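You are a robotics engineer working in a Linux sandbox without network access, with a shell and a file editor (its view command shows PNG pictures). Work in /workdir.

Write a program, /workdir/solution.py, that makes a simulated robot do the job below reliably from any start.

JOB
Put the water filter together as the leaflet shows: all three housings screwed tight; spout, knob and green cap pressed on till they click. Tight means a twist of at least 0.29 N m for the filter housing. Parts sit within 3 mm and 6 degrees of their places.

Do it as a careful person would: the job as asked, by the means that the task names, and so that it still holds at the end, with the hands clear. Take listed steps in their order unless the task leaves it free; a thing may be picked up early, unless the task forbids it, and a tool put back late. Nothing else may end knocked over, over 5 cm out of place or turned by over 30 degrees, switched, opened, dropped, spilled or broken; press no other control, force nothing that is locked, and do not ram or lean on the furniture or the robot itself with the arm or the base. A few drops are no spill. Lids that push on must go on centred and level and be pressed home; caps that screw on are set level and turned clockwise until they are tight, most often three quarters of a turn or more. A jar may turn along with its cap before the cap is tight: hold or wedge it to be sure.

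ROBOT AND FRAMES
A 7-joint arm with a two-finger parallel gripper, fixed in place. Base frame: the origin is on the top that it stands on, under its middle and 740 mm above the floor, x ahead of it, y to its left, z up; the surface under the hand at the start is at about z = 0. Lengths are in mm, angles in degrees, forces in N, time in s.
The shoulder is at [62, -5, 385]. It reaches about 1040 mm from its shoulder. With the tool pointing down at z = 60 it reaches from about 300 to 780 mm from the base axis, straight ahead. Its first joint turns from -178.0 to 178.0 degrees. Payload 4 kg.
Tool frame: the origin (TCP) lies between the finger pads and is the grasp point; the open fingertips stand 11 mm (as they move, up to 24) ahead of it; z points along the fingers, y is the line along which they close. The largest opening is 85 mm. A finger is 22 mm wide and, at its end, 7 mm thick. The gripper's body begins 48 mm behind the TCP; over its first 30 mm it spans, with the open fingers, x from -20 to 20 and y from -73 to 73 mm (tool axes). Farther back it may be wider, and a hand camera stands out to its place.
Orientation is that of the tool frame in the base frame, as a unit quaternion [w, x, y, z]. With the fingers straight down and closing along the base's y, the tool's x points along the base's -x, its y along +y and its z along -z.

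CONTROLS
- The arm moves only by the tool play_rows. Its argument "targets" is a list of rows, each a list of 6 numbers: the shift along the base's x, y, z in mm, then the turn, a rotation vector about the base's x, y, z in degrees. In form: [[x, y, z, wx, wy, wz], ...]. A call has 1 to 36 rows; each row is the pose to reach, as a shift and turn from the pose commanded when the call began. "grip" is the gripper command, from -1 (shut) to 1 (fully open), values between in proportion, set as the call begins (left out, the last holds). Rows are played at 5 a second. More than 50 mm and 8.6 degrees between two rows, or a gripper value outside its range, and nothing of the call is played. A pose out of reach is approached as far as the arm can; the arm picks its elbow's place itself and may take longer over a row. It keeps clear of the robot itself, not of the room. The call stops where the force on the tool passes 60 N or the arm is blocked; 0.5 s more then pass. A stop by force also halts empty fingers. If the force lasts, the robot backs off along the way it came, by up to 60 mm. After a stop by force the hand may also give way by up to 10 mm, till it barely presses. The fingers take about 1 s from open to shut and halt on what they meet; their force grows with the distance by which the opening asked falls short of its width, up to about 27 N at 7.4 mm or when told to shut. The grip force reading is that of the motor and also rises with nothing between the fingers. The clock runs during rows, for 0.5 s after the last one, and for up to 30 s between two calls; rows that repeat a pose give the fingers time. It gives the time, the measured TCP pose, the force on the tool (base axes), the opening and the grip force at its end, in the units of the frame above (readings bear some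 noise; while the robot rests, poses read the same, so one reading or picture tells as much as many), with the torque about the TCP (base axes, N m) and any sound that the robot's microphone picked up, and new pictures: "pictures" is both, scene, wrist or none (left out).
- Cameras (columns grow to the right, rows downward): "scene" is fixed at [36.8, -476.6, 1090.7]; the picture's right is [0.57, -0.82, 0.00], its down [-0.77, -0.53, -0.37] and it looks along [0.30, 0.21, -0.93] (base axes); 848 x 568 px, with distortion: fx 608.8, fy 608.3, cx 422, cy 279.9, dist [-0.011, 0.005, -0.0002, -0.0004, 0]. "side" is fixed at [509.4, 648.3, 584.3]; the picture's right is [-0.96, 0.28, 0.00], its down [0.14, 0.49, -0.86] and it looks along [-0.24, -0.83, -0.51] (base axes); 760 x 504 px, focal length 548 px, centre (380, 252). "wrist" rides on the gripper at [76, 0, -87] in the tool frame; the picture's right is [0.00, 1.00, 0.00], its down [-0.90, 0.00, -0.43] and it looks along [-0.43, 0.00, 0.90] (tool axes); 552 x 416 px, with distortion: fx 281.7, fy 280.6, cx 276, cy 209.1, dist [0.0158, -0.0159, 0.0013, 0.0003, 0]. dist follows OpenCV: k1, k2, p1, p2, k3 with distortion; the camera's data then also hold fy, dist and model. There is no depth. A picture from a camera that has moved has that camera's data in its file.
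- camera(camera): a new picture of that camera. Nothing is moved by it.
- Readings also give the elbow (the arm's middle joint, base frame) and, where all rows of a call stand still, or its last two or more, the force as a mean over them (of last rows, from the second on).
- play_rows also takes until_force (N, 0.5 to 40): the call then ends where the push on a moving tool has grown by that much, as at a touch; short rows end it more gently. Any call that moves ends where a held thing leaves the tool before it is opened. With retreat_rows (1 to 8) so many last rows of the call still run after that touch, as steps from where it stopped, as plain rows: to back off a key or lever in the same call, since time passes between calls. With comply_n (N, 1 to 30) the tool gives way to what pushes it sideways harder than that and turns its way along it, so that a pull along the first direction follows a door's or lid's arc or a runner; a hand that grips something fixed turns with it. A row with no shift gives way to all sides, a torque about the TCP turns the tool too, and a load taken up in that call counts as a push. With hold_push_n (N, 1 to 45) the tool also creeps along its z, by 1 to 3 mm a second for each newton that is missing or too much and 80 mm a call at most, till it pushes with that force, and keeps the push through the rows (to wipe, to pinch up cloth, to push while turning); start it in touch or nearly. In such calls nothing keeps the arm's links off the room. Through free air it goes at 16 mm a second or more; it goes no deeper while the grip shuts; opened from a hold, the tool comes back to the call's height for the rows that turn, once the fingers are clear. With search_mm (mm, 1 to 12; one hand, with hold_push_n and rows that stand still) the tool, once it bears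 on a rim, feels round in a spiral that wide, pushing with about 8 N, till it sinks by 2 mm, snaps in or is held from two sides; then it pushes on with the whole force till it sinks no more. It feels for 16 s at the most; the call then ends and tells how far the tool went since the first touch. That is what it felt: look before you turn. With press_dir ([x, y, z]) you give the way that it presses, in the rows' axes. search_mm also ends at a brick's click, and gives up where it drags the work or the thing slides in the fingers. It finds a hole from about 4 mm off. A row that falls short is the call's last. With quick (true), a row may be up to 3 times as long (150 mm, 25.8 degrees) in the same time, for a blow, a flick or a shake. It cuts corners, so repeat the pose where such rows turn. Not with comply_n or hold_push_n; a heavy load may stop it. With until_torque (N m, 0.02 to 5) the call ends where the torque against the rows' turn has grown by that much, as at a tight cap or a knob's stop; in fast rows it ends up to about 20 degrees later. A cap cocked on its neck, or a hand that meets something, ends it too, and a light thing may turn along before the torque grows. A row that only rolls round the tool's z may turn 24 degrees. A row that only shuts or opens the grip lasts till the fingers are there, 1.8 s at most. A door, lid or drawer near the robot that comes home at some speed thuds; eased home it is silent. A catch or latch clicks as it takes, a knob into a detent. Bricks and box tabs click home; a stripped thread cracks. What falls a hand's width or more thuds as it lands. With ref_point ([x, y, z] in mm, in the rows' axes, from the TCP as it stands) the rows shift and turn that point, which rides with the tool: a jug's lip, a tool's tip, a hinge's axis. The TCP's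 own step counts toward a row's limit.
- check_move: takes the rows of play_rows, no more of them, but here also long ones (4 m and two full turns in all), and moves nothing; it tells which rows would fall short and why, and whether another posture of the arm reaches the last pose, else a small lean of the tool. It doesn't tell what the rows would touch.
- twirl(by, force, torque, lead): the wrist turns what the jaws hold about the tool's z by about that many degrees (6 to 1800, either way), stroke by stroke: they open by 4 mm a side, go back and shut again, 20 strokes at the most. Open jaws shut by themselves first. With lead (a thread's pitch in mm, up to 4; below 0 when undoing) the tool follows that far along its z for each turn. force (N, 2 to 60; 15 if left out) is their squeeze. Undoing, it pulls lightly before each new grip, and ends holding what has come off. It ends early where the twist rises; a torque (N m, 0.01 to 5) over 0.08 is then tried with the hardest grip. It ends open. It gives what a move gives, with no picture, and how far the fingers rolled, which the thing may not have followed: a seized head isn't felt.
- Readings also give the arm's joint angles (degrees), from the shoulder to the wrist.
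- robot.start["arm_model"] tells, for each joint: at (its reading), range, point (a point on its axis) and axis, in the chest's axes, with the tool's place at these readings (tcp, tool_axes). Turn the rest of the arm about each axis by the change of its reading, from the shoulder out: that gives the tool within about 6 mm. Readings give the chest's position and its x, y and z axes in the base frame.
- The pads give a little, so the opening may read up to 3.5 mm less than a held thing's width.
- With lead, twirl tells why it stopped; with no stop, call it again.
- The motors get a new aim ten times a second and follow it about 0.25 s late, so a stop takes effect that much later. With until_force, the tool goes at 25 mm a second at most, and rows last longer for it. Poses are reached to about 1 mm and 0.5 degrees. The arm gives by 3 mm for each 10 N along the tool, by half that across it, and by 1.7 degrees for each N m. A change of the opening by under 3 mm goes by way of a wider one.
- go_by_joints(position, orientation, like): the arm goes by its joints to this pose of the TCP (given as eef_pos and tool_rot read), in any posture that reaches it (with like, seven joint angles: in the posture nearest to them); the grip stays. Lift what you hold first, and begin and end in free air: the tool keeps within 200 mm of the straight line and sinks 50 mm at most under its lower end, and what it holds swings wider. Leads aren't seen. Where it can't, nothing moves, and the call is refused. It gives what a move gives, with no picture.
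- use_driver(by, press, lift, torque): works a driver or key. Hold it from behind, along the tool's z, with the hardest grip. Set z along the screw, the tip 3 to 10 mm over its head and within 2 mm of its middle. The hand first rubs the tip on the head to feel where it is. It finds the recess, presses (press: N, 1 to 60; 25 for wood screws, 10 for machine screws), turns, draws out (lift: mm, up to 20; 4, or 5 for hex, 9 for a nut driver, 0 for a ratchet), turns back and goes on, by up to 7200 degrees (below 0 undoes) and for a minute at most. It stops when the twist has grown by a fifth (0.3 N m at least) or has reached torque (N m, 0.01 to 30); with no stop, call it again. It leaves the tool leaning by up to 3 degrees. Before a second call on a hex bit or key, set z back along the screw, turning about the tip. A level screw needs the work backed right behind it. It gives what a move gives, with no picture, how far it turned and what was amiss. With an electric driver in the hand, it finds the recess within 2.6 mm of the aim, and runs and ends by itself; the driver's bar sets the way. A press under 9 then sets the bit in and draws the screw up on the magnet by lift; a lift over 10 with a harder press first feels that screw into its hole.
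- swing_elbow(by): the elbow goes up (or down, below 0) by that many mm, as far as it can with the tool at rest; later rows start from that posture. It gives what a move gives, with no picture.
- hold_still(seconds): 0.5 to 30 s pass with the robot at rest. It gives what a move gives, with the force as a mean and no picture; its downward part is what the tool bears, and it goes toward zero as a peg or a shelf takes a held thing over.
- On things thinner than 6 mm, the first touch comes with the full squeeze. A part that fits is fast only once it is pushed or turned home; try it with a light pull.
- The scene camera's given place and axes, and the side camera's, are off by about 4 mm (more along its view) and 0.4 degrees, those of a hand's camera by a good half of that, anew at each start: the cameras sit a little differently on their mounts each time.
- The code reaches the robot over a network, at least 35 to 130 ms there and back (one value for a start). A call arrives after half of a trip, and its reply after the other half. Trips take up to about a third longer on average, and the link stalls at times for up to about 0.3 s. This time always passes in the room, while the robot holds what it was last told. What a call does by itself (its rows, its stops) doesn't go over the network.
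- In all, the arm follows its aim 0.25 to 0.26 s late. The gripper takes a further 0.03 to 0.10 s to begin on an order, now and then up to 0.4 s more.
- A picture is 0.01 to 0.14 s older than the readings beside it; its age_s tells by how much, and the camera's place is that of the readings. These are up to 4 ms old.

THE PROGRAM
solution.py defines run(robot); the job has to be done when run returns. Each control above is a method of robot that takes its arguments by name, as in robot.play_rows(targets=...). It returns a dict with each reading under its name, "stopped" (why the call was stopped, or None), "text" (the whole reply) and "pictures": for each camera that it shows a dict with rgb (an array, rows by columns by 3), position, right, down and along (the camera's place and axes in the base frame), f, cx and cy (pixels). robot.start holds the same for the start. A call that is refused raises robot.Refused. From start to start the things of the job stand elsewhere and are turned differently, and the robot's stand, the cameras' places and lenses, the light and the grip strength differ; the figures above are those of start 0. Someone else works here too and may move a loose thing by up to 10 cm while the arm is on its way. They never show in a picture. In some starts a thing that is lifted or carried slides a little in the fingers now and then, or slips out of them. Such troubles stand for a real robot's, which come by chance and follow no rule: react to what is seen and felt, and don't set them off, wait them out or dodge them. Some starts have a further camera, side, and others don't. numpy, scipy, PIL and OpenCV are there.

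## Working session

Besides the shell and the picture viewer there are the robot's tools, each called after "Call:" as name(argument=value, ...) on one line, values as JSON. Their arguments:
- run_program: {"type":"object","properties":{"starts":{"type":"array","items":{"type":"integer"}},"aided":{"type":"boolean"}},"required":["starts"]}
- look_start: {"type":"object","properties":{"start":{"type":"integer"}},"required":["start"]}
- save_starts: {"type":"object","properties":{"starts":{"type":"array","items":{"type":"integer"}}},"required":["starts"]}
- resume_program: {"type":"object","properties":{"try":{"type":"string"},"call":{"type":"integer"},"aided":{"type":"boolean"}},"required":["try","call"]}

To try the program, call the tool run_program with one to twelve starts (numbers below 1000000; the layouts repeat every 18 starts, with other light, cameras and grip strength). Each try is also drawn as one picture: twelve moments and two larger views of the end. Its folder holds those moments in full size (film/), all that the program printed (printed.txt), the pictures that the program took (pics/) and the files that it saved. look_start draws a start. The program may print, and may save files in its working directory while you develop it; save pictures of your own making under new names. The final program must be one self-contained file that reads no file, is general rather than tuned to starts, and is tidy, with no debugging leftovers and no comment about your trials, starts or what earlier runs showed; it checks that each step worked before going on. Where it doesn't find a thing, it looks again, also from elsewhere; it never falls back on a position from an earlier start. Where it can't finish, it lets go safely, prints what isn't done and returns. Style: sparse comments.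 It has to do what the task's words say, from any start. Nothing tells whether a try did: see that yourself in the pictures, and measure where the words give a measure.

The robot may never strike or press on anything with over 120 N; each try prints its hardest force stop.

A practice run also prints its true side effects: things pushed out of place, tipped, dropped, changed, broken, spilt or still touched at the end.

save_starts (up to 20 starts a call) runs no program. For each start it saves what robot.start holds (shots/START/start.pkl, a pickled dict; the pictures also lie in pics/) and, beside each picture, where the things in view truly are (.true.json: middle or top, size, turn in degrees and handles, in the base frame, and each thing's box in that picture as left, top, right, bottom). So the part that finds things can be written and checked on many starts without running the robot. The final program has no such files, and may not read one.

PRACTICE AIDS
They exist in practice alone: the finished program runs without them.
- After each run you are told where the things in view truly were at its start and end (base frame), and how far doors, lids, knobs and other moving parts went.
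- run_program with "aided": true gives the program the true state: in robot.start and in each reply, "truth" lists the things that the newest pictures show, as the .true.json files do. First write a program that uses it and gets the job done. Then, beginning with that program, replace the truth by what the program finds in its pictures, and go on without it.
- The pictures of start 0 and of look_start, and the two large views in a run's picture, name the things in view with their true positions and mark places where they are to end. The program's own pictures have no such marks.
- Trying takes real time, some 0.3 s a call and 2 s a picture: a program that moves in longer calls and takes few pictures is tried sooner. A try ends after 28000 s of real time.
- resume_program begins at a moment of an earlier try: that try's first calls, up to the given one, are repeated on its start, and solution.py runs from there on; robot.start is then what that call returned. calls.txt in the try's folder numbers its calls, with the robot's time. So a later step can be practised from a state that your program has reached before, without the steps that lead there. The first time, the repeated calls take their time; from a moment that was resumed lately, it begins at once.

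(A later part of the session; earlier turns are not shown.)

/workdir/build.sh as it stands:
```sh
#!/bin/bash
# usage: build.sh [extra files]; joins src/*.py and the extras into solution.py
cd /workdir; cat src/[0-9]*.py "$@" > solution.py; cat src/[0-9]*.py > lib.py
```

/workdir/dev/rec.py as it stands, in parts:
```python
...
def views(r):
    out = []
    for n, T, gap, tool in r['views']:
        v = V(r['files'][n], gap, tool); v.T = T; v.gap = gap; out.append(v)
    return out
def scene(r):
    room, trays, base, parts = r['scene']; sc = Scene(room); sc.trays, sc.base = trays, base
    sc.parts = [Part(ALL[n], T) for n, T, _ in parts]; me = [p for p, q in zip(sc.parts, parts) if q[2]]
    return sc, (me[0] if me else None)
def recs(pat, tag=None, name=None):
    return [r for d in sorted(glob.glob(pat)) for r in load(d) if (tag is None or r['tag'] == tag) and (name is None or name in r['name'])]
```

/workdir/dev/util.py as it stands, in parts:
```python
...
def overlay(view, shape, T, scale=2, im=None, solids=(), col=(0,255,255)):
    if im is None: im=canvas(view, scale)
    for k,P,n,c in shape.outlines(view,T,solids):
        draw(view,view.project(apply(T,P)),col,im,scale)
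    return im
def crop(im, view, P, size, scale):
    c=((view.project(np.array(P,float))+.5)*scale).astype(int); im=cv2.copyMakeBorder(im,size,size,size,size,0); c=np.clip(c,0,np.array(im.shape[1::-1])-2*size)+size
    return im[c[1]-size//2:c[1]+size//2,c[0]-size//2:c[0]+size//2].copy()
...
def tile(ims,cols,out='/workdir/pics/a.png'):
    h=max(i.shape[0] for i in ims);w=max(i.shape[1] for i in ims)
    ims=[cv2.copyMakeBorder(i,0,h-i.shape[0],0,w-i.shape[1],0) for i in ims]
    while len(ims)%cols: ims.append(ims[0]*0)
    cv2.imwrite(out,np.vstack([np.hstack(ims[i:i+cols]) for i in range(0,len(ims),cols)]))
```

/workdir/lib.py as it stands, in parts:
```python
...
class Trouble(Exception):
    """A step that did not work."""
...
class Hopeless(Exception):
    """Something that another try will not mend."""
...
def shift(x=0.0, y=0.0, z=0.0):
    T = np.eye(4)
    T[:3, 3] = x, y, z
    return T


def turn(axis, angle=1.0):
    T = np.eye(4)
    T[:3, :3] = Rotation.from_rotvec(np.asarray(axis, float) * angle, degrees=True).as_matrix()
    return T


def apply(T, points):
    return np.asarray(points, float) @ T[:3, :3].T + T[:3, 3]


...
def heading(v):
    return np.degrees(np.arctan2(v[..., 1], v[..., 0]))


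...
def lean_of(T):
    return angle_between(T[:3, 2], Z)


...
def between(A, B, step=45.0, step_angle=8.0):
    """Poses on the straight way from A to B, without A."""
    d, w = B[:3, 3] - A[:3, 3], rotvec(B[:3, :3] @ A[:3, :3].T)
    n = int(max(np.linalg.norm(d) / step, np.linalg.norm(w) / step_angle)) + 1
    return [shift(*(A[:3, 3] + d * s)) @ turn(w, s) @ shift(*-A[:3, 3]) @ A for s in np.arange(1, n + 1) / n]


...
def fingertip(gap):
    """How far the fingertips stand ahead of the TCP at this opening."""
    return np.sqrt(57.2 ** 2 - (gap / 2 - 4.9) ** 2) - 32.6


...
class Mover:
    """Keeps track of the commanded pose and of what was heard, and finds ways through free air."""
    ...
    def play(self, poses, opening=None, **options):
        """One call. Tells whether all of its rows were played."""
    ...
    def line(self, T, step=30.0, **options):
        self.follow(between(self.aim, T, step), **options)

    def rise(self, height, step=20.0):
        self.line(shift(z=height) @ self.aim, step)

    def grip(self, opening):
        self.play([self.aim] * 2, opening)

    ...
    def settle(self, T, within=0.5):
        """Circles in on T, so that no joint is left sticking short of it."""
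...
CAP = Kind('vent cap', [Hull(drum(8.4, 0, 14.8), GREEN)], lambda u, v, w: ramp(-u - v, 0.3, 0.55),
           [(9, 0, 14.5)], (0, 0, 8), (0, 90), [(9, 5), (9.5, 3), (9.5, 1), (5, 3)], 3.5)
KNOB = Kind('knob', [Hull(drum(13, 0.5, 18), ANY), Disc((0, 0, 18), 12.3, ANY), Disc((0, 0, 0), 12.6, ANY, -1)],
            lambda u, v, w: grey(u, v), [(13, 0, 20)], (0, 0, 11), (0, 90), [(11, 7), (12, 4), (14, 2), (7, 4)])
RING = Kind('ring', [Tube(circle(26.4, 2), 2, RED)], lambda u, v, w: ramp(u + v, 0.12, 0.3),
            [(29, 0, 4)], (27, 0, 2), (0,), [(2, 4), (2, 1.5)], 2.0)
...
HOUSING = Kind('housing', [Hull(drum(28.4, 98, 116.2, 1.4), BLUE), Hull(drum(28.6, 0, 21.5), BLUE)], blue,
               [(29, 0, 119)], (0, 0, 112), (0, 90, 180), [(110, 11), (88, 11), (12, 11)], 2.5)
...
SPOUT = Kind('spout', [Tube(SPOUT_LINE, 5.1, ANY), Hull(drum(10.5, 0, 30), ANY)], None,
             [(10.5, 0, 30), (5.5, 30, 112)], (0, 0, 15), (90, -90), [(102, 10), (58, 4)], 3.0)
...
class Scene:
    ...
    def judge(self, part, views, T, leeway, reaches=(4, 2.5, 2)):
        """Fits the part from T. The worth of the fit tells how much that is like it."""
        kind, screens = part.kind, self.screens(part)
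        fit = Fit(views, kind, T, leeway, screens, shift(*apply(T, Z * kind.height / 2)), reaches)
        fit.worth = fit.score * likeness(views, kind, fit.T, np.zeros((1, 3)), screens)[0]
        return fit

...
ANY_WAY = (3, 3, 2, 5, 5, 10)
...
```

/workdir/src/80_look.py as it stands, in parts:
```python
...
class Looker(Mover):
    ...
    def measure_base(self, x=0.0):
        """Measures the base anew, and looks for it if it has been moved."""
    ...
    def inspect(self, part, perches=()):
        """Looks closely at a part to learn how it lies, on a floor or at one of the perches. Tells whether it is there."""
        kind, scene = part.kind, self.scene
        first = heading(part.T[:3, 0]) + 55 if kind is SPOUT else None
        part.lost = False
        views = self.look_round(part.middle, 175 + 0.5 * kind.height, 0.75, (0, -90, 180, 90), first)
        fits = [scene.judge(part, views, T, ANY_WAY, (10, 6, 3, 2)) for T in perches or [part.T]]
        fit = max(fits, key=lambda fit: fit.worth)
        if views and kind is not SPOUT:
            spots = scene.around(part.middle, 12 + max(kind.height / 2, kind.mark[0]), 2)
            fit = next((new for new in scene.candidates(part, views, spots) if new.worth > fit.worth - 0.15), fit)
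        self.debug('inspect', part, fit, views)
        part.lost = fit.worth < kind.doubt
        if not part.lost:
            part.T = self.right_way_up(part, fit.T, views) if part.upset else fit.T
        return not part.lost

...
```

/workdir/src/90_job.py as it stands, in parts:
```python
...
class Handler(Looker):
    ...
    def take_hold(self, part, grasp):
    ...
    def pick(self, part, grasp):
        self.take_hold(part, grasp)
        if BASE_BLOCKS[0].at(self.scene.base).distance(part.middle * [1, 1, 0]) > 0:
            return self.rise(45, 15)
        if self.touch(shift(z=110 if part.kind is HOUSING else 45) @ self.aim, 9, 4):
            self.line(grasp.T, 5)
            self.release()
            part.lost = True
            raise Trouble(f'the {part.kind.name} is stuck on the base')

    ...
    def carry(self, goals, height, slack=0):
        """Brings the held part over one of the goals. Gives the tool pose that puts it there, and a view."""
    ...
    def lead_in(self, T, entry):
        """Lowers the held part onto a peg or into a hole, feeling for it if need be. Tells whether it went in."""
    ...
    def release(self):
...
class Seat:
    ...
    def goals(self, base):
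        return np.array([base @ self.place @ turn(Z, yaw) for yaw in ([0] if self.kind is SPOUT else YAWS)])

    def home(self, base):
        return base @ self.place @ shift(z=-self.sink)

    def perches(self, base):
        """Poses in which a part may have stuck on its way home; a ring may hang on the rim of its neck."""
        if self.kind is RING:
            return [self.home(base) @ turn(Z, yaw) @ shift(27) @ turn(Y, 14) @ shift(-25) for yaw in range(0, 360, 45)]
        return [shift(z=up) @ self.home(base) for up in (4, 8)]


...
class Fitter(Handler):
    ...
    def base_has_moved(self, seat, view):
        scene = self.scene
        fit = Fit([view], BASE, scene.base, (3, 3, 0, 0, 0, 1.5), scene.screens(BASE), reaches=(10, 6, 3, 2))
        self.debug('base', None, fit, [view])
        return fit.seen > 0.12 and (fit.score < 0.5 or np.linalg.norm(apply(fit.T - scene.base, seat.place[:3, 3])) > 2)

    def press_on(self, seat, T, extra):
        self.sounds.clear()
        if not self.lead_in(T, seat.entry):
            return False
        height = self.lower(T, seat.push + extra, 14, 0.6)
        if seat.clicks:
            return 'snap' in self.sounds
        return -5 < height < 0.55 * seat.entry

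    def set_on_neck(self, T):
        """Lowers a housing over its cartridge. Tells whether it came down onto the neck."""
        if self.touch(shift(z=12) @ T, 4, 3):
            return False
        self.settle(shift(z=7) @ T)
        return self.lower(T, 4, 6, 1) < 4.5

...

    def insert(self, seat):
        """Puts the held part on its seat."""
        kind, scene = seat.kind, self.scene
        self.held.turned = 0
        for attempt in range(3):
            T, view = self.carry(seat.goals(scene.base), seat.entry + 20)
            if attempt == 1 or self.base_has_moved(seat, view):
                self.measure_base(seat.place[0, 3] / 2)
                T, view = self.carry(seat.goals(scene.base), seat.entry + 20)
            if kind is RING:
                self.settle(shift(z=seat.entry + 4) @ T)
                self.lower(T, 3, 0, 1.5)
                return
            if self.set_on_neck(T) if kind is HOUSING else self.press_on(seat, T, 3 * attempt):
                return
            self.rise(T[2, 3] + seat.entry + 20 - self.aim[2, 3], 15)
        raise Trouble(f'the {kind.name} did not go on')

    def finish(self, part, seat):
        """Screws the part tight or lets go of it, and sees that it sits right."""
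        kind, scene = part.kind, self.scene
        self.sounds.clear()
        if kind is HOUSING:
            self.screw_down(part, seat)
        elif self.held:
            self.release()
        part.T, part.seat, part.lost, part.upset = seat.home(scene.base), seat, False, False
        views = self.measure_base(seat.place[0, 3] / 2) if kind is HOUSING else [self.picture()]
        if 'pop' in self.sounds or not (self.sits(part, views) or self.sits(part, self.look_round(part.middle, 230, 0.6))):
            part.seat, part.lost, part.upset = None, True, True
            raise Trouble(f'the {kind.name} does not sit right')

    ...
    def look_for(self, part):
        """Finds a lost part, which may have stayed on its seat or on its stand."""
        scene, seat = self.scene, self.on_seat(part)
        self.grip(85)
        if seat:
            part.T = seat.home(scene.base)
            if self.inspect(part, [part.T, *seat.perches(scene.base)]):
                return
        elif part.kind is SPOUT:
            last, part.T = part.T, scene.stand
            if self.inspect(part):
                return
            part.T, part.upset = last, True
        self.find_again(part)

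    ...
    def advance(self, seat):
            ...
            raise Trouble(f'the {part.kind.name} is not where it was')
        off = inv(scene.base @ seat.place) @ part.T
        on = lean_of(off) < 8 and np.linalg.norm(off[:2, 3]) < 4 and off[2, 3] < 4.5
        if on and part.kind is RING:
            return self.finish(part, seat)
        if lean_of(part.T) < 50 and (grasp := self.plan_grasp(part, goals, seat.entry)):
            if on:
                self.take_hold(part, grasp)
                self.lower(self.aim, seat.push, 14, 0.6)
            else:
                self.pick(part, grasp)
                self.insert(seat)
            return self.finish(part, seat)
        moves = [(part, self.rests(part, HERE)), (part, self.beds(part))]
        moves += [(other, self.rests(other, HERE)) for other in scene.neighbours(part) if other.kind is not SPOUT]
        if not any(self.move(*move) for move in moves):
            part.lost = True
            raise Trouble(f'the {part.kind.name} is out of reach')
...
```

View /workdir/runs/023_start1807/film.png

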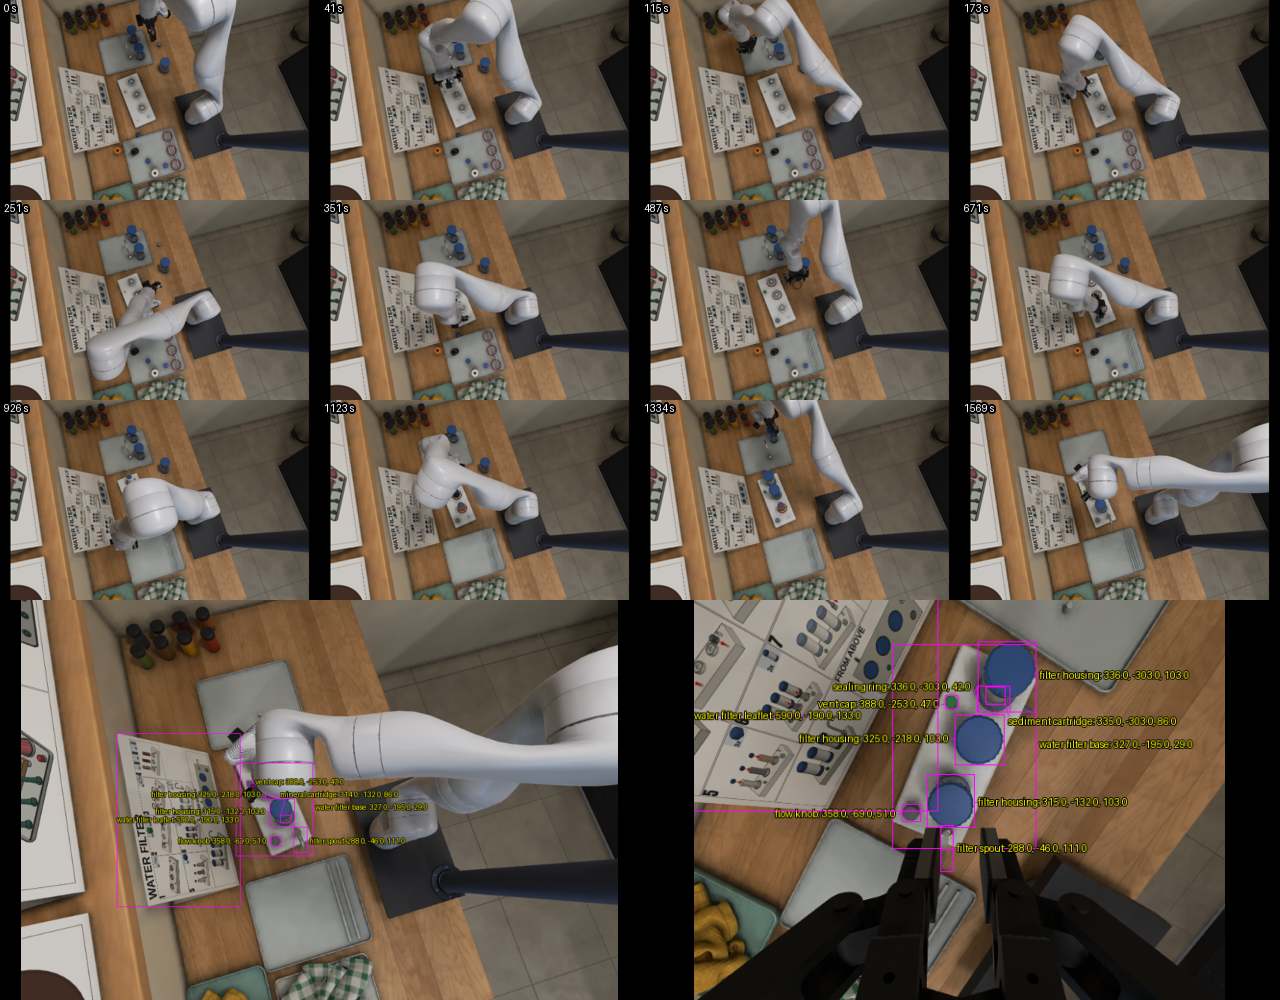

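```bash
cd /workdir && grep -n "" runs/023_start1800/log.txt | sed -n 28,62p | sed 's/stopped in row [0-9]*: the force on the tool changed.*got/force/; s/  */ /g' | cut -c1-175; grep -h -B3 -A1 "lowered 17" runs/019_*/log.txt runs/022_*/log.txt runs/023_*/log.txt | grep -E "lowered 17.*gap 17" | cut -c1-100
```

```text
28:RING 101 255.0
29: hover ring [105] score 0.88 seen 1.0 p [-0.2 0.2 0. 0. 0. 0. ] lean 0 err [ 0.8 -0.5 0. ] true tilt 0
30: 109 273.3 shut gap 57.0 F [0.1 0. 0.1] 
31: held ring [113] score 0.87 seen 1.0 p [-0. 0.1 -0.6 2.1 -4.7 0. ] lean 3 same 0.53 err [0.2 0.8 0.2] true tilt 2
32: 113 280.4 SLID [-0.2 0.1 0.7] gap 57.0 F [ 0.4 -0.8 0.6] 
33: held ring [115] score 0.91 seen 1.0 p [ 0. 0.1 -0.1 0.2 -3. 0. ] lean 0 same 0.89 err [ 1.2 -0.3 0.1] true tilt 1
34: base base [115] score 0.66 seen 0.7 p [ 0.1 -0.2 0. 0. 0. -0.1] lean 0 
35: 119 294.0 lowered 3: [-0.5 -0.2 0. ] gap 57.0 F [ 0.4 -0.5 0.7] 
36: seated ring [122] score 0.94 seen 0.4 p [ 0.6 0.2 0.7 0.3 -0.1 0. ] lean 0 err [ 1.2 -0.1 0.7] true tilt 0
37:RING 122 296.5
38: hover ring [126] score 0.80 seen 1.0 p [-0.4 -0.1 0. 0. 0. 0. ] lean 0 err [ 0.9 -0.7 0. ] true tilt 0
39: 126 304.6 NEIGHBOUR stopper gap 73.9 F [-0.2 0. 0.5] 
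40: 130 311.5 shut gap 57.5 F [-1.6 1.1 1.6] 
41: held ring [134] score 0.94 seen 1.0 p [-0.4 0.1 0.2 6.2 0.2 0. ] lean 8 same 0.21 err [ 0.8 -0.4 0.2] true tilt 8
42: 134 318.5 SLID [-0.3 0.3 2. ] gap 57.5 F [ 0.6 -0.5 0. ] 
43:Trying again, as the ring is held awkwardly.
44: held ring [137] score 0.95 seen 1.0 p [ 0. 0.1 -0. 0.3 11.9 0. ] lean 0 same 0.94 err [ 1.4 0. -0.2] true tilt 1
45: 138 328.0 lowered 3: [-0.3 0.6 10.8] gap 57.5 F [-0.4 0.3 1. ] stop
46: inspect ring [142, 144, 146, 149] score 0.72 seen 4.0 p [ 0. 0.2 1.1 0.2 -0.3 -4.2] lean 0 worth 0.52 err [-88.3 -19.4 1.1] true tilt 0
47:RING 149 348.3
48: hover ring [153] score 0.01 seen 1.0 p [-0. 0.1 0. 0. 0. 0. ] lean 0 err [-88.3 -19.3 1.1] true tilt 0
49:Trying again, as the ring is not where it was.
50:RING 154 358.3
51: base base [157, 159] score 0.89 seen 2.0 p [-0. 0.1 0. 0. 0. 0. ] lean 0 
52: again ring [161, 163] score 1.00 seen 2.0 p [-0.6 -0.9 2. -0.3 -0.9 -0.5] lean 1 worth 0.91 err [ 0.1 -0.3 2. ] true tilt 0
53: inspect ring [165, 167, 169, 171] score 0.95 seen 4.0 p [ 0.3 3.2 0.9 -0.2 -0. -6.7] lean 0 worth 0.91 err [ 0.4 -0.1 0.9] true tilt 0
54:RING 171 430.6
55: hover ring [174] score 0.97 seen 1.0 p [ 0.3 -0.2 0. 0. 0. 0. ] lean 0 err [ 0.7 -0.3 0.9] true tilt 0
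56: 178 442.8 shut gap 57.7 F [-0.1 -0. 0.1] 
57: held ring [182] score 0.91 seen 1.0 p [ 0.5 0. 0.6 -0. 4.8 0. ] lean 1 same 0.85 err [ 0.5 -0.5 -0.2] true tilt 0
58: base base [182] score 0.72 seen 0.6 p [-0.2 -0.4 0. 0. 0. -0.1] lean 0 
59: 184 453.9 lowered 3: [0.1 0.1 0.2] gap 57.7 F [-0.7 -0.3 0.2] 
60: seated ring [187] score 0.92 seen 0.5 p [ 0. 0.6 0.4 -0.2 0.2 0. ] lean 0 err [ 0.8 -0.3 0.4] true tilt 0
61:SEDIMENT CARTRIDGE 187 456.4
62: hover sediment cartridge [191] score 0.74 seen 1.0 p [ 0.8 -0.6 0. 0. 0. 0. ] lean 0 err [ 1.2 -0.8 0. ] true tilt 0
   39 144.4 lowered 17: [ 0.6 -0.4  0.1] gap 17.6 F [0.5 0.6 0.9] stop
   39 112.3 lowered 17: [ 0.5 -0.4 -0.3] gap 17.4 F [ 0.8 -0.4  0.2] stop
   43 137.6 lowered 17: [-0.2 -0.6 -1.7] gap 17.7 F [-0.5 -3.2  9.8] 
   128 363.6 lowered 17: [0.3 0.6 0.3] gap 17.9 F [-2.   1.5 13.2] 
   42 133.6 lowered 17: [ 0.5  0.2 -2.3] gap 17.8 F [-1.4  1.9 13.7] 
   43 133.8 lowered 17: [ 1.9 -1.3 -0. ] gap 17.5 F [ 0.2 -0.7  0.1] stop
   40 123.9 lowered 17: [ 0.1 -0.4 -0.6] gap 17.4 F [-0.2 -0.4 -0.3] stop
   37 108.2 lowered 17: [-0.   0.1 -0.3] gap 17.5 F [-0.2  0.   0. ] stop
   41 127.9 lowered 17: [-0.2 -0.3 -0.6] gap 17.5 F [ 1.1 -0.5  1.1] stop
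   98 258.9 lowered 17: [-0.4 -0.1  0. ] gap 17.9 F [-2.5 -6.7 15.2] 
   39 132.8 lowered 17: [-0.7  0.5 -0.1] gap 17.8 F [-5.8  0.2 13.1] 
   61 204.1 lowered 17: [ 0.  -0.2 -0.3] gap 17.7 F [0.2 0.9 0.9] stop
   37 120.4 lowered 17: [-0.1 -0.  -0.1] gap 17.9 F [ 0.6 -0.2  2.3] stop
   39 112.7 lowered 17: [ 1.1  0.2 -0.5] gap 17.2 F [0.9 0.2 0.6] stop
   39 129.0 lowered 17: [ 0.7 -0.4 -0.5] gap 17.8 F [0.2 0.4 0.1] stop
   41 129.0 lowered 17: [0.6 0.2 0.2] gap 17.5 F [ 0.1 -0.2 -0.7] stop
   41 137.1 lowered 17: [ 0.4 -0.7 -4.2] gap 17.7 F [-0.4 -0.4  1. ] stop
   106 295.7 lowered 17: [ 0.4  0.2 -4.1] gap 17.8 F [ 0.9 -0.3  0.9] stop
   104 304.8 lowered 17: [ 0.4 -0.9 -4.3] gap 17.5 F [ 0.8 -0.3  1.4] stop
```

```bash
cd /workdir && python3 - <<'E'
from dev.rec import *
R=recs('runs/023_start1803',None,'spout')
ims=[]
for r in R[:2]:
    print(r['tag'], r['truth'], np.round(r['T'][:3,3],1), heading(r['T'][:3,0]), heading(r['prior'][:3,0]))
    for v in views(r):
        ims.append(crop(overlay(v,SPOUT,r['T'],2),v,apply(r['T'],(25,0,70)),480,2))
r=R[0]; sc,me=scene(r); vs=views(r)
for a in (0,-10,10,-20,20,-30,30):
    f=sc.judge(me,vs,r['prior']@turn(Z,a),ANY_WAY,(10,6,3,2)); print(a, round(f.score,2), round(f.worth,2), round(heading(f.T[:3,0])), np.round(f.T[:3,3],1))
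tile(ims,3)
E
```

```text
inspect {'name': 'filter spout', 'centre': [101.0, -308.0, 74.0], 'size': [77.0, 22.0, 141.0], 'yaw': -115.0, 'tilt': 3, 'foot_top_z': [2.0, 146.0]} [ 115.4 -280.9    3.6] -131.52910993198225 -133.1585550574946
hover {'name': 'filter spout', 'centre': [101.0, -308.0, 74.0], 'size': [77.0, 22.0, 141.0], 'yaw': -115.0, 'tilt': 3, 'foot_top_z': [2.0, 146.0]} [ 113.8 -282.5    3.6] -131.52910993198225 -131.52910993198225
0 0.63 0.49 -132 [ 115.4 -280.9    3.6]
-10 0.6 0.43 -147 [ 115.4 -281.     3. ]
10 0.62 0.49 -126 [ 115.4 -281.     3.4]
-20 0.6 0.45 -155 [ 115.3 -280.9    3.9]
20 0.9 0.78 -115 [ 115.5 -281.1    3.8]
-30 0.62 0.46 -165 [ 115.4 -281.     3.3]
30 0.9 0.78 -115 [ 115.5 -281.1    3.8]
```

View /workdir/pics/a.png

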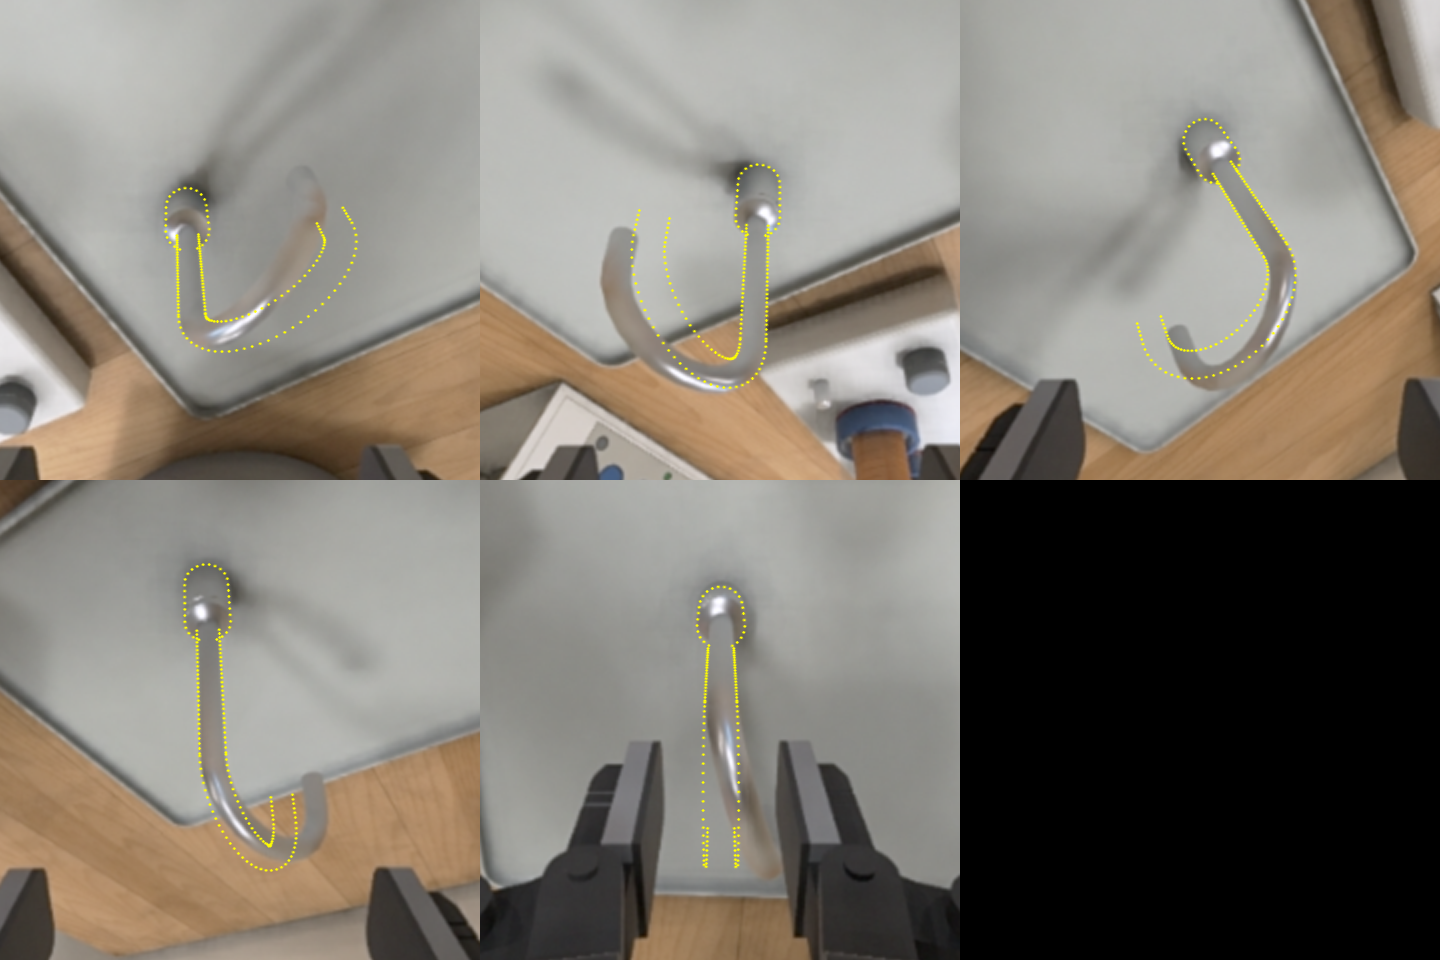

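```bash
cd /workdir && python3 - <<'E'
from dev.ed import *
J='src/90_job.py'; L='src/80_look.py'
sub(L,"""        fits = [scene.judge(part, views, T, ANY_WAY, (10, 6, 3, 2)) for T in perches or [part.T]]
""","""        swivels = range(0, 360, 12) if kind is SPOUT and lean_of(part.T) < 45 else [0]
        fits = [scene.judge(part, views, T, ANY_WAY, (10, 6, 3, 2))
                for T in [*perches, *(part.T @ turn(Z, yaw) for yaw in swivels)]]
""")
sub(J,"self.inspect(part, [part.T, *seat.perches(scene.base)])","self.inspect(part, seat.perches(scene.base))")
cut(J,"    def press_on(self","    def set_on_neck",'''    def press(self, seat, T, force):
        """Presses the held part down. Gives the tool's height over T.

        A cap or knob that slides in the fingers before it clicks is let go and pressed with their shut tips.
        """
        height = self.lower(T, force, 14, 0.6)
        if seat.kind in (CAP, KNOB) and 'snap' not in self.sounds:
            self.release()
            self.grip(0)
            edge = -np.clip(200 * self.aim[2, 0], -10, 10)
            top = apply(seat.home(self.scene.base), Z * seat.kind.height)
            T = shift(*top - apply(self.aim, (edge, 0, fingertip(0)))) @ self.aim
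            self.line(shift(z=10) @ T, 10)
            self.lower(T, 25, 16, 0.8)
            self.rise(45)
        return height

    def press_on(self, seat, T):
        """Leads the held part in and presses it home. Tells whether that worked."""
        self.sounds.clear()
        if not self.lead_in(T, seat.entry):
            return False
        height = self.press(seat, T, seat.push)
        return 'snap' in self.sounds if seat.clicks else -5 < height < 0.55 * seat.entry

''')
cut(J,"    def insert(self, seat):","    def finish",'''    def insert(self, seat):
        """Puts the held part on its seat."""
        part, kind, scene = self.held, seat.kind, self.scene
        part.turned = 0
        for attempt in range(3):
            T, view = self.carry(seat.goals(scene.base), seat.entry + 20, 4 * (kind is RING))
            if attempt == 1 or self.base_has_moved(seat, view):
                self.measure_base(seat.place[0, 3] / 2)
                T, view = self.carry(seat.goals(scene.base), seat.entry + 20, 4 * (kind is RING))
            if kind is RING:
                self.settle(shift(z=seat.entry + 4) @ T)
                self.lower(T, 3, 0, 1.5)
                return
            if self.set_on_neck(T) if kind is HOUSING else self.press_on(seat, T):
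                return
            if not self.held:
                part.lost = part.upset = True
                break
            self.rise(T[2, 3] + seat.entry + 20 - self.aim[2, 3], 15)
        raise Trouble(f'the {kind.name} did not go on')

''')
sub(J,"""                self.lower(self.aim, seat.push, 14, 0.6)
""","""                self.press(seat, self.aim, seat.push)
""")
sub(J,"""            if on:
                self.take_hold(part, grasp)
""","""            if on:
                self.take_hold(part, grasp)
                self.sounds.clear()
""")
E
cat > dev/tips.py <<'E'

class Test(Dev):
    def lower(s, T, force, beyond, step):
        return super().lower(T, 6 if force == 17 else force, beyond, step)
    def advance(s, seat):
        if seat.kind is RING: raise Hopeless('test over')
        return super().advance(seat)
E
./build.sh dev/hook.py dev/tips.py; grep -n "snap" runs/023_start1805/log.txt | tail -2; tail -8 runs/023_start1805/log.txt | cut -c1-150
```

```text
18:   ~ 73 play_rows stopped in row 8: it sank and bears again, or is held from two sides; the commanded pose is now the measured one snap
141:   ~ 406 play_rows stopped in row 20: the force on the tool changed by as much as was asked; the commanded pose now lies on the row's line, as far along as the tool got snap
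   400 1184.2 shut gap 9.9 F [ 0.2 -0.1  0. ] 
   held spout [404] score 0.63 seen 0.6 p [-1.3  0.  -0.7  0.  -1.3  0. ] lean 2 same 0.59 err [-0.3 -1.7 -0.4] true tilt 0
   base base [404] score 1.00 seen 0.2 p [ 0.3  0.2  0.   0.   0.  -0. ] lean 0 
   ~ 406 play_rows stopped in row 20: the force on the tool changed by as much as was asked; the commanded pose now lies on the row's line, as far alo
   406 1198.6 lowered 3: [-0.1 -0.3 -0.3] gap 9.9 F [ 0.3 -1.1 -3.4] stop
   407 1201.8 lowered 17: [ 0.  -0.3 -0.3] gap 9.9 F [-0.3  0.6 -0.4] stop
   seated spout [410] score 0.83 seen 0.9 p [ 0.4 -0.   0.1  0.   0.   0.4] lean 0  err [-0.4 -0.8 -0.4] true tilt 0
The water filter is put together.
```

Call:
run_program(starts=[1807,1813,1814,1808], aided=true)

```text
start 1807: the program ran to its end; ended at 210 s after 78 calls; force stops 0; side effects: none; picture: runs/024_start1807/film.png
truly, at the start (base frame, mm): water filter base middle [327.0, -196.0, 29.0], turned 97.0 degrees; sealing ring middle [219.0, 226.0, 14.0], turned -90.0 degrees; sediment cartridge middle [339.0, 223.0, 50.0], turned 23.0 degrees; cartridge stopper middle [275.0, 215.0, 12.0], turned 93.0 degrees; sealing ring middle [219.0, 145.0, 14.0], turned -90.0 degrees; carbon cartridge middle [417.0, 92.0, 50.0], turned -54.0 degrees; cartridge stopper middle [381.0, 7.0, 9.0], turned -105.0 degrees; sealing ring middle [219.0, 64.0, 14.0], turned -90.0 degrees; mineral cartridge middle [498.0, 60.0, 46.0], turned 170.0 degrees; cartridge stopper middle [363.0, 163.0, 12.0], turned 92.0 degrees; filter housing middle [116.0, -341.0, 60.0], turned 164.0 degrees; filter housing middle [249.0, -598.0, 64.0], turned 9.0 degrees; filter housing middle [238.0, -470.0, 64.0],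 turned -48.0 degrees; filter spout middle [305.0, -505.0, 74.0], turned -90.0 degrees; flow knob middle [100.0, -513.0, 10.0], turned 112.0 degrees; vent cap middle [262.0, -679.0, 7.0], turned 173.0 degrees
truly, at the end (base frame, mm): water filter base middle [327.0, -196.0, 29.0], turned 97.0 degrees; sealing ring middle [219.0, 226.0, 14.0], turned -90.0 degrees; sediment cartridge middle [339.0, 223.0, 50.0], turned 23.0 degrees; cartridge stopper middle [275.0, 215.0, 12.0], turned 93.0 degrees; sealing ring middle [219.0, 145.0, 14.0], turned -90.0 degrees; carbon cartridge middle [417.0, 92.0, 50.0], turned -54.0 degrees; cartridge stopper middle [381.0, 7.0, 9.0], turned -105.0 degrees; sealing ring middle [219.0, 64.0, 14.0], turned -90.0 degrees; mineral cartridge middle [498.0, 60.0, 46.0], turned 170.0 degrees; cartridge stopper middle [363.0, 163.0, 12.0], turned 92.0 degrees; filter housing middle [116.0, -341.0, 60.0], turned 164.0 degrees; filter housing middle [249.0, -598.0, 64.0], turned 9.0 degrees; filter housing middle [238.0, -470.0, 64.0], turned -48.0 degrees; filter spout middle [305.0, -505.0, 74.0], turned -90.0 degrees; flow knob middle [358.0, -69.0, 51.0], turned -131.0 degrees; vent cap middle [388.0, -254.0, 47.0], turned 129.0 degrees
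Giving up, as test over. Not fitted: ring, ring, ring, sediment cartridge, carbon cartridge, mineral cartridge, stopper, stopper, stopper, housing, housing, housing, spout 78 calls; 0 troubles

start 1813: the program ran to its end; ended at 217 s after 91 calls; force stops 0; side effects: none; picture: runs/024_start1813/film.png
truly, at the start (base frame, mm): water filter base middle [318.0, -116.0, 29.0], turned -130.0 degrees; sealing ring middle [562.0, 252.0, 14.0], turned -135.0 degrees; sediment cartridge middle [714.0, -47.0, 46.0], turned -90.0 degrees; cartridge stopper middle [661.0, 81.0, 12.0], turned 104.0 degrees; sealing ring middle [505.0, 195.0, 14.0], turned -135.0 degrees; carbon cartridge middle [565.0, 1.0, 50.0], turned -109.0 degrees; cartridge stopper middle [498.0, 432.0, 8.0], turned -119.0 degrees; sealing ring middle [448.0, 137.0, 14.0], turned -135.0 degrees; mineral cartridge middle [410.0, 85.0, 46.0], turned 52.0 degrees; cartridge stopper middle [520.0, -118.0, 8.0], turned -66.0 degrees; filter housing middle [-118.0, -391.0, 60.0], turned -64.0 degrees; filter housing middle [-146.0, -247.0, 60.0], turned -60.0 degrees; filter housing middle [311.0, -550.0, 60.0], turned 165.0 degrees; filter spout middle [106.0, -325.0, 74.0], turned -135.0 degrees; flow knob middle [69.0, -447.0, 14.0], turned -143.0 degrees; vent cap middle [115.0, -236.0, 11.0], turned 133.0 degrees
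truly, at the end (base frame, mm): water filter base middle [318.0, -116.0, 29.0], turned -130.0 degrees; sealing ring middle [562.0, 252.0, 14.0], turned -135.0 degrees; sediment cartridge middle [714.0, -47.0, 46.0], turned -90.0 degrees; cartridge stopper middle [661.0, 81.0, 12.0], turned 104.0 degrees; sealing ring middle [505.0, 195.0, 14.0], turned -135.0 degrees; carbon cartridge middle [565.0, 1.0, 50.0], turned -109.0 degrees; cartridge stopper middle [498.0, 432.0, 8.0], turned -119.0 degrees; sealing ring middle [448.0, 137.0, 14.0], turned -135.0 degrees; mineral cartridge middle [410.0, 85.0, 46.0], turned 52.0 degrees; cartridge stopper middle [520.0, -118.0, 8.0], turned -66.0 degrees; filter housing middle [-118.0, -391.0, 60.0], turned -64.0 degrees; filter housing middle [-146.0, -247.0, 60.0], turned -60.0 degrees; filter housing middle [311.0, -550.0, 60.0], turned 165.0 degrees; filter spout middle [106.0, -325.0, 74.0], turned -135.0 degrees; flow knob middle [206.0, -181.0, 51.0], turned -62.0 degrees; vent cap middle [319.0, -32.0, 47.0], turned -107.0 degrees
Giving up, as test over. Not fitted: ring, ring, ring, sediment cartridge, carbon cartridge, mineral cartridge, stopper, stopper, stopper, housing, housing, housing, spout 90 calls; 0 troubles

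start 1814: the program ran to its end; ended at 209 s after 83 calls; force stops 0; side effects: none; picture: runs/024_start1814/film.png
truly, at the start (base frame, mm): water filter base middle [331.0, 352.0, 29.0], turned 90.0 degrees; sealing ring middle [219.0, 776.0, 14.0], turned -90.0 degrees; sediment cartridge middle [386.0, 678.0, 50.0], turned 176.0 degrees; cartridge stopper middle [278.0, 620.0, 12.0], turned 13.0 degrees; sealing ring middle [219.0, 695.0, 14.0], turned -90.0 degrees; carbon cartridge middle [445.0, 345.0, 46.0], turned 179.0 degrees; cartridge stopper middle [456.0, 561.0, 9.0], turned 97.0 degrees; sealing ring middle [219.0, 614.0, 14.0], turned -90.0 degrees; mineral cartridge middle [561.0, 685.0, 46.0], turned 20.0 degrees; cartridge stopper middle [414.0, 607.0, 12.0], turned -79.0 degrees; filter housing middle [460.0, 55.0, 64.0], turned -98.0 degrees; filter housing middle [283.0, -96.0, 64.0], turned 91.0 degrees; filter housing middle [467.0, -23.0, 64.0], turned 80.0 degrees; filter spout middle [332.0, 9.0, 74.0], turned -98.0 degrees; flow knob middle [363.0, -80.0, 14.0], turned -27.0 degrees; vent cap middle [223.0, 358.0, 7.0], turned 78.0 degrees
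truly, at the end (base frame, mm): water filter base middle [331.0, 352.0, 29.0], turned 90.0 degrees; sealing ring middle [219.0, 776.0, 14.0], turned -90.0 degrees; sediment cartridge middle [386.0, 678.0, 50.0], turned 176.0 degrees; cartridge stopper middle [278.0, 620.0, 12.0], turned 13.0 degrees; sealing ring middle [219.0, 695.0, 14.0], turned -90.0 degrees; carbon cartridge middle [445.0, 345.0, 46.0], turned 179.0 degrees; cartridge stopper middle [456.0, 561.0, 9.0], turned 97.0 degrees; sealing ring middle [219.0, 614.0, 14.0], turned -90.0 degrees; mineral cartridge middle [561.0, 685.0, 46.0], turned 20.0 degrees; cartridge stopper middle [414.0, 607.0, 12.0], turned -79.0 degrees; filter housing middle [460.0, 55.0, 64.0], turned -98.0 degrees; filter housing middle [283.0, -96.0, 64.0], turned 91.0 degrees; filter housing middle [467.0, -23.0, 64.0], turned 80.0 degrees; filter spout middle [332.0, 9.0, 74.0], turned -98.0 degrees; flow knob middle [377.0, 474.0, 51.0], turned -28.0 degrees; vent cap middle [384.0, 287.0, 47.0], turned 57.0 degrees
Giving up, as test over. Not fitted: ring, ring, ring, sediment cartridge, carbon cartridge, mineral cartridge, stopper, stopper, stopper, housing, housing, housing, spout 83 calls; 0 troubles

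start 1808: the program ran to its end; ended at 393 s after 143 calls; force stops 0; side effects: none; picture: runs/024_start1808/film.png
truly, at the start (base frame, mm): water filter base middle [291.0, -82.0, 29.0], turned 96.0 degrees; sealing ring middle [219.0, 326.0, 14.0], turned -90.0 degrees; sediment cartridge middle [378.0, 248.0, 50.0], turned -169.0 degrees; cartridge stopper middle [349.0, 298.0, 12.0], turned -13.0 degrees; sealing ring middle [219.0, 245.0, 14.0], turned -90.0 degrees; carbon cartridge middle [418.0, -180.0, 46.0], turned -10.0 degrees; cartridge stopper middle [291.0, 192.0, 12.0], turned 69.0 degrees; sealing ring middle [219.0, 164.0, 14.0], turned -90.0 degrees; mineral cartridge middle [588.0, 217.0, 46.0], turned 2.0 degrees; cartridge stopper middle [367.0, 146.0, 12.0], turned -49.0 degrees; filter housing middle [551.0, -431.0, 60.0], turned 17.0 degrees; filter housing middle [425.0, -379.0, 64.0], turned 25.0 degrees; filter housing middle [574.0, -517.0, 60.0], turned -171.0 degrees; filter spout middle [294.0, -410.0, 74.0], turned -88.0 degrees; flow knob middle [118.0, -267.0, 10.0], turned -141.0 degrees; vent cap middle [231.0, -486.0, 11.0], turned 177.0 degrees
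truly, at the end (base frame, mm): water filter base middle [325.0, -80.0, 29.0], turned 104.0 degrees; sealing ring middle [219.0, 326.0, 14.0], turned -90.0 degrees; sediment cartridge middle [378.0, 248.0, 50.0], turned -169.0 degrees; cartridge stopper middle [349.0, 298.0, 12.0], turned -13.0 degrees; sealing ring middle [219.0, 245.0, 14.0], turned -90.0 degrees; carbon cartridge middle [101.0, -485.0, 46.0], turned -109.0 degrees; cartridge stopper middle [291.0, 192.0, 12.0], turned 69.0 degrees; sealing ring middle [219.0, 164.0, 14.0], turned -90.0 degrees; mineral cartridge middle [588.0, 217.0, 46.0], turned 2.0 degrees; cartridge stopper middle [367.0, 146.0, 12.0], turned -49.0 degrees; filter housing middle [551.0, -431.0, 60.0], turned 17.0 degrees; filter housing middle [425.0, -379.0, 64.0], turned 25.0 degrees; filter housing middle [574.0, -517.0, 60.0], turned -171.0 degrees; filter spout middle [294.0, -410.0, 74.0], turned -88.0 degrees; flow knob middle [340.0, 49.0, 51.0], turned -57.0 degrees; vent cap middle [392.0, -130.0, 47.0], turned -148.0 degrees
Giving up, as test over. Not fitted: ring, ring, ring, sediment cartridge, carbon cartridge, mineral cartridge, stopper, stopper, stopper, housing, housing, housing, spout 142 calls; 0 troubles
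```

```bash
cd /workdir && for d in runs/024_*; do echo $d; grep -E "lowered|snap|seated|felt" $d/log.txt | sed 's/stopped in row [0-9]*: the force on the tool changed.*got/force/; s/  */ /g' | cut -c1-110; done
cat > dev/t_spout.py <<'E'

def run(robot):
    m = Mover(robot)
    print(m.gap, np.round(m.pose[:3, 3], 1), m.reply['torque'])
    foot = m.pose[:3, 3].copy()
    A = m.aim
    for a in (4, 8, 12, 16, 0):
        m.play(between(m.aim, shift(*foot) @ turn(Z, a) @ shift(*-foot) @ A, 10, 2), until_torque=0.6)
        r = robot.camera(camera='wrist')
        print(a, m.stopped, m.reply['torque'], np.round(m.force, 1), [(t['name'], t['yaw']) for t in r['truth'] if 'spout' in t['name'] or 'base' in t['name']])
E
./build.sh dev/t_spout.py
```

```text
runs/024_start1807
 40 133.0 lowered 3: [ 0.3 -0.1 1.2] gap 17.4 F [-1. 0. 0.9] stop
 41 135.0 lowered 6: [ 0.4 -0.1 1.2] gap 17.4 F [ 0.2 -0.7 0.8] stop
 ~ 46 play_rows force snap
 46 146.8 lowered 25: [ 0.6 -0.4 -0.4] gap 0.2 F [-0.7 0.7 1.9] stop
 seated vent cap [48] score 0.96 seen 1.0 p [-0.2 -0.2 0. 0. 0. 0. ] lean 0 err [-0.1 -0.4 0.3] true tilt 0
 71 201.4 lowered 3: [ 0.3 -0.4 -0.5] gap 25.8 F [0.4 1.2 0.2] 
 ~ 72 play_rows force snap
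 72 203.1 lowered 6: [ 0.3 -0. -2.7] gap 25.8 F [ 0.4 -0.1 -0.3] stop
 seated knob [75] score 0.85 seen 1.0 p [-0.4 0.3 1.1 0. 0. 0. ] lean 0 err [-0.2 -0.8 0.1] true tilt 0
runs/024_start1808
 43 142.1 lowered 3: [ 0.2 0.4 -0.2] gap 35.4 F [ 0.5 -0.4 -0.3] stop
 105 315.9 lowered 3: [ 0.1 -0.5 0.6] gap 17.5 F [-0.8 -0.3 0.3] stop
 106 317.8 lowered 6: [ 0.6 -0.6 0.6] gap 17.5 F [ 0. -0.9 1.1] stop
 ~ 111 play_rows force snap
 111 329.0 lowered 25: [ 0.1 -0.5 -0.5] gap 0.1 F [-0.3 0.2 0.9] stop
 seated vent cap [113] score 0.98 seen 1.0 p [-0.3 -0.1 0.2 0. 0. 0. ] lean 0 err [-0.6 -0.8 0.4] true tilt 0
 ~ 134 play_rows force snap
 134 383.7 lowered 3: [-0.3 -0. 0.9] gap 25.7 F [-1.8 1.3 -1.1] stop
 135 385.5 lowered 6: [-0.4 0.1 0.9] gap 25.7 F [-1.8 0. -0.6] stop
 seated knob [138] score 0.86 seen 1.0 p [-0.6 -0.2 1.4 0. 0. 0. ] lean 0 err [-0.6 -0.3 0.4] true tilt 0
runs/024_start1813
 51 140.7 lowered 3: [-0. -0.2 0.4] gap 17.7 F [-0.3 -0.8 0.7] stop
 52 142.6 lowered 6: [-0. -0.2 0.4] gap 17.7 F [-0.1 0. 1.6] stop
 ~ 57 play_rows force snap
 57 153.6 lowered 25: [ 0.4 -0.2 -0.3] gap 0.1 F [0.8 0.4 1.6] stop
 seated vent cap [59] score 0.91 seen 1.0 p [ 0.4 0.1 -0.1 0. 0. 0. ] lean 0 err [-1.1 0.5 0.1] true tilt 0
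 ~ 82 play_rows force snap
 82 206.5 lowered 3: [-0.1 -0.3 0.1] gap 26.0 F [ 0.1 -1. -0.2] stop
 83 208.0 lowered 6: [-0.1 -0.3 0.1] gap 26.0 F [-0.3 -1. 0.7] stop
 seated knob [86] score 0.87 seen 1.0 p [0.7 0.3 1.1 0. 0. 0. ] lean 0 err [-1. -0.2 0.1] true tilt 0
runs/024_start1814
 37 121.7 lowered 3: [ 0.4 -0.1 1.4] gap 18.1 F [0.5 0.3 1. ] stop
 38 123.4 lowered 6: [-0.5 0.1 1.5] gap 18.1 F [0.1 0.2 1.4] stop
 ~ 43 play_rows force snap
 43 135.0 lowered 25: [ 0.4 0.5 -0.4] gap 0.0 F [-0.8 -1.2 1.9] stop
 seated vent cap [45] score 0.95 seen 1.0 p [0.1 0.1 0. 0. 0. 0. ] lean 0 err [-0.6 0.9 0.3] true tilt 0
 ~ 76 play_rows force snap
 76 201.1 lowered 3: [-0.2 -0.1 0.7] gap 25.9 F [ 0.3 0.3 -2.2] stop
 77 203.2 lowered 6: [-0.2 -0.1 0.7] gap 25.9 F [0. 0.4 0.5] stop
 seated knob [80] score 0.85 seen 1.0 p [-0.3 -0.2 1.3 0. 0. 0. ] lean 0 err [-0.5 0.5 0.3] true tilt 0
```

Call:
resume_program(try="023_start1805", call=407, aided=true)

```text
start 1805: the program ran to its end; ended at 1209 s after 10 calls; force stops 0; side effects: wf spout is still touched; picture: runs/025_start1805/film.png
truly, at the start (base frame, mm): water filter base middle [360.0, 31.0, 29.0], turned -91.0 degrees; sealing ring middle [219.0, 476.0, 14.0], turned -90.0 degrees; sediment cartridge middle [234.0, 220.0, 46.0], turned 160.0 degrees; cartridge stopper middle [359.0, 400.0, 12.0], turned 12.0 degrees; sealing ring middle [219.0, 395.0, 14.0], turned -90.0 degrees; carbon cartridge middle [318.0, 332.0, 50.0], turned -157.0 degrees; cartridge stopper middle [518.0, 368.0, 8.0], turned 155.0 degrees; sealing ring middle [219.0, 314.0, 14.0], turned -90.0 degrees; mineral cartridge middle [443.0, 227.0, 46.0], turned 142.0 degrees; cartridge stopper middle [151.0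, 453.0, 8.0], turned -51.0 degrees; filter housing middle [407.0, -216.0, 64.0], turned -4.0 degrees; filter housing middle [412.0, -336.0, 64.0], turned -75.0 degrees; filter housing middle [575.0, -232.0, 60.0], turned -163.0 degrees; filter spout middle [305.0, -255.0, 74.0], turned -90.0 degrees; flow knob middle [256.0, -474.0, 10.0], turned 119.0 degrees; vent cap middle [97.0, -307.0, 7.0], turned -155.0 degrees
truly, at the end (base frame, mm): water filter base middle [357.0, 31.0, 29.0], turned -92.0 degrees; sealing ring middle [360.0, -33.0, 42.0], turned -103.0 degrees; sediment cartridge middle [366.0, 140.0, 86.0], turned 108.0 degrees; cartridge stopper middle [366.0, 139.0, 133.0], turned -40.0 degrees; sealing ring middle [363.0, 53.0, 42.0], turned 107.0 degrees; carbon cartridge middle [363.0, 53.0, 86.0], turned 151.0 degrees; cartridge stopper middle [363.0, 53.0, 133.0], turned 83.0 degrees; sealing ring middle [366.0, 138.0, 42.0], turned -134.0 degrees; mineral cartridge middle [360.0, -32.0, 86.0], turned 130.0 degrees; cartridge stopper middle [360.0, -32.0, 133.0], turned -143.0 degrees; filter housing middle [366.0, 139.0, 103.0], turned -6.0 degrees; filter housing middle [363.0, 53.0, 103.0], turned -79.0 degrees; filter housing middle [360.0, -33.0, 103.0], turned -127.0 degrees; filter spout middle [371.0, -122.0, 112.0], turned -95.0 degrees; flow knob middle [308.0, -89.0, 51.0], turned 177.0 degrees; vent cap middle [306.0, 98.0, 47.0], turned -106.0 degrees
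10.0 [373.6 -96.  156.4] [-0.02, -0.04, -0.01]
4  [-0.02, -0.36, -0.21] [-1.3 -1.9 -3.1] [('water filter base', -92.0), ('filter spout', -92.0)]
8  [0.04, -0.13, -0.01] [1.  0.5 0.9] [('water filter base', -92.0), ('filter spout', -88.0)]
12  [0.09, -0.24, 0.0] [1.6 1.2 2.6] [('water filter base', -92.0), ('filter spout', -84.0)]
16  [-0.03, -0.18, -0.02] [ 1.8 -0.6  0. ] [('water filter base', -92.0), ('filter spout', -80.0)]
0  [-0.03, -0.13, 0.0] [ 1.6  0.5 -0.8] [('water filter base', -92.0), ('filter spout', -95.0)]
```

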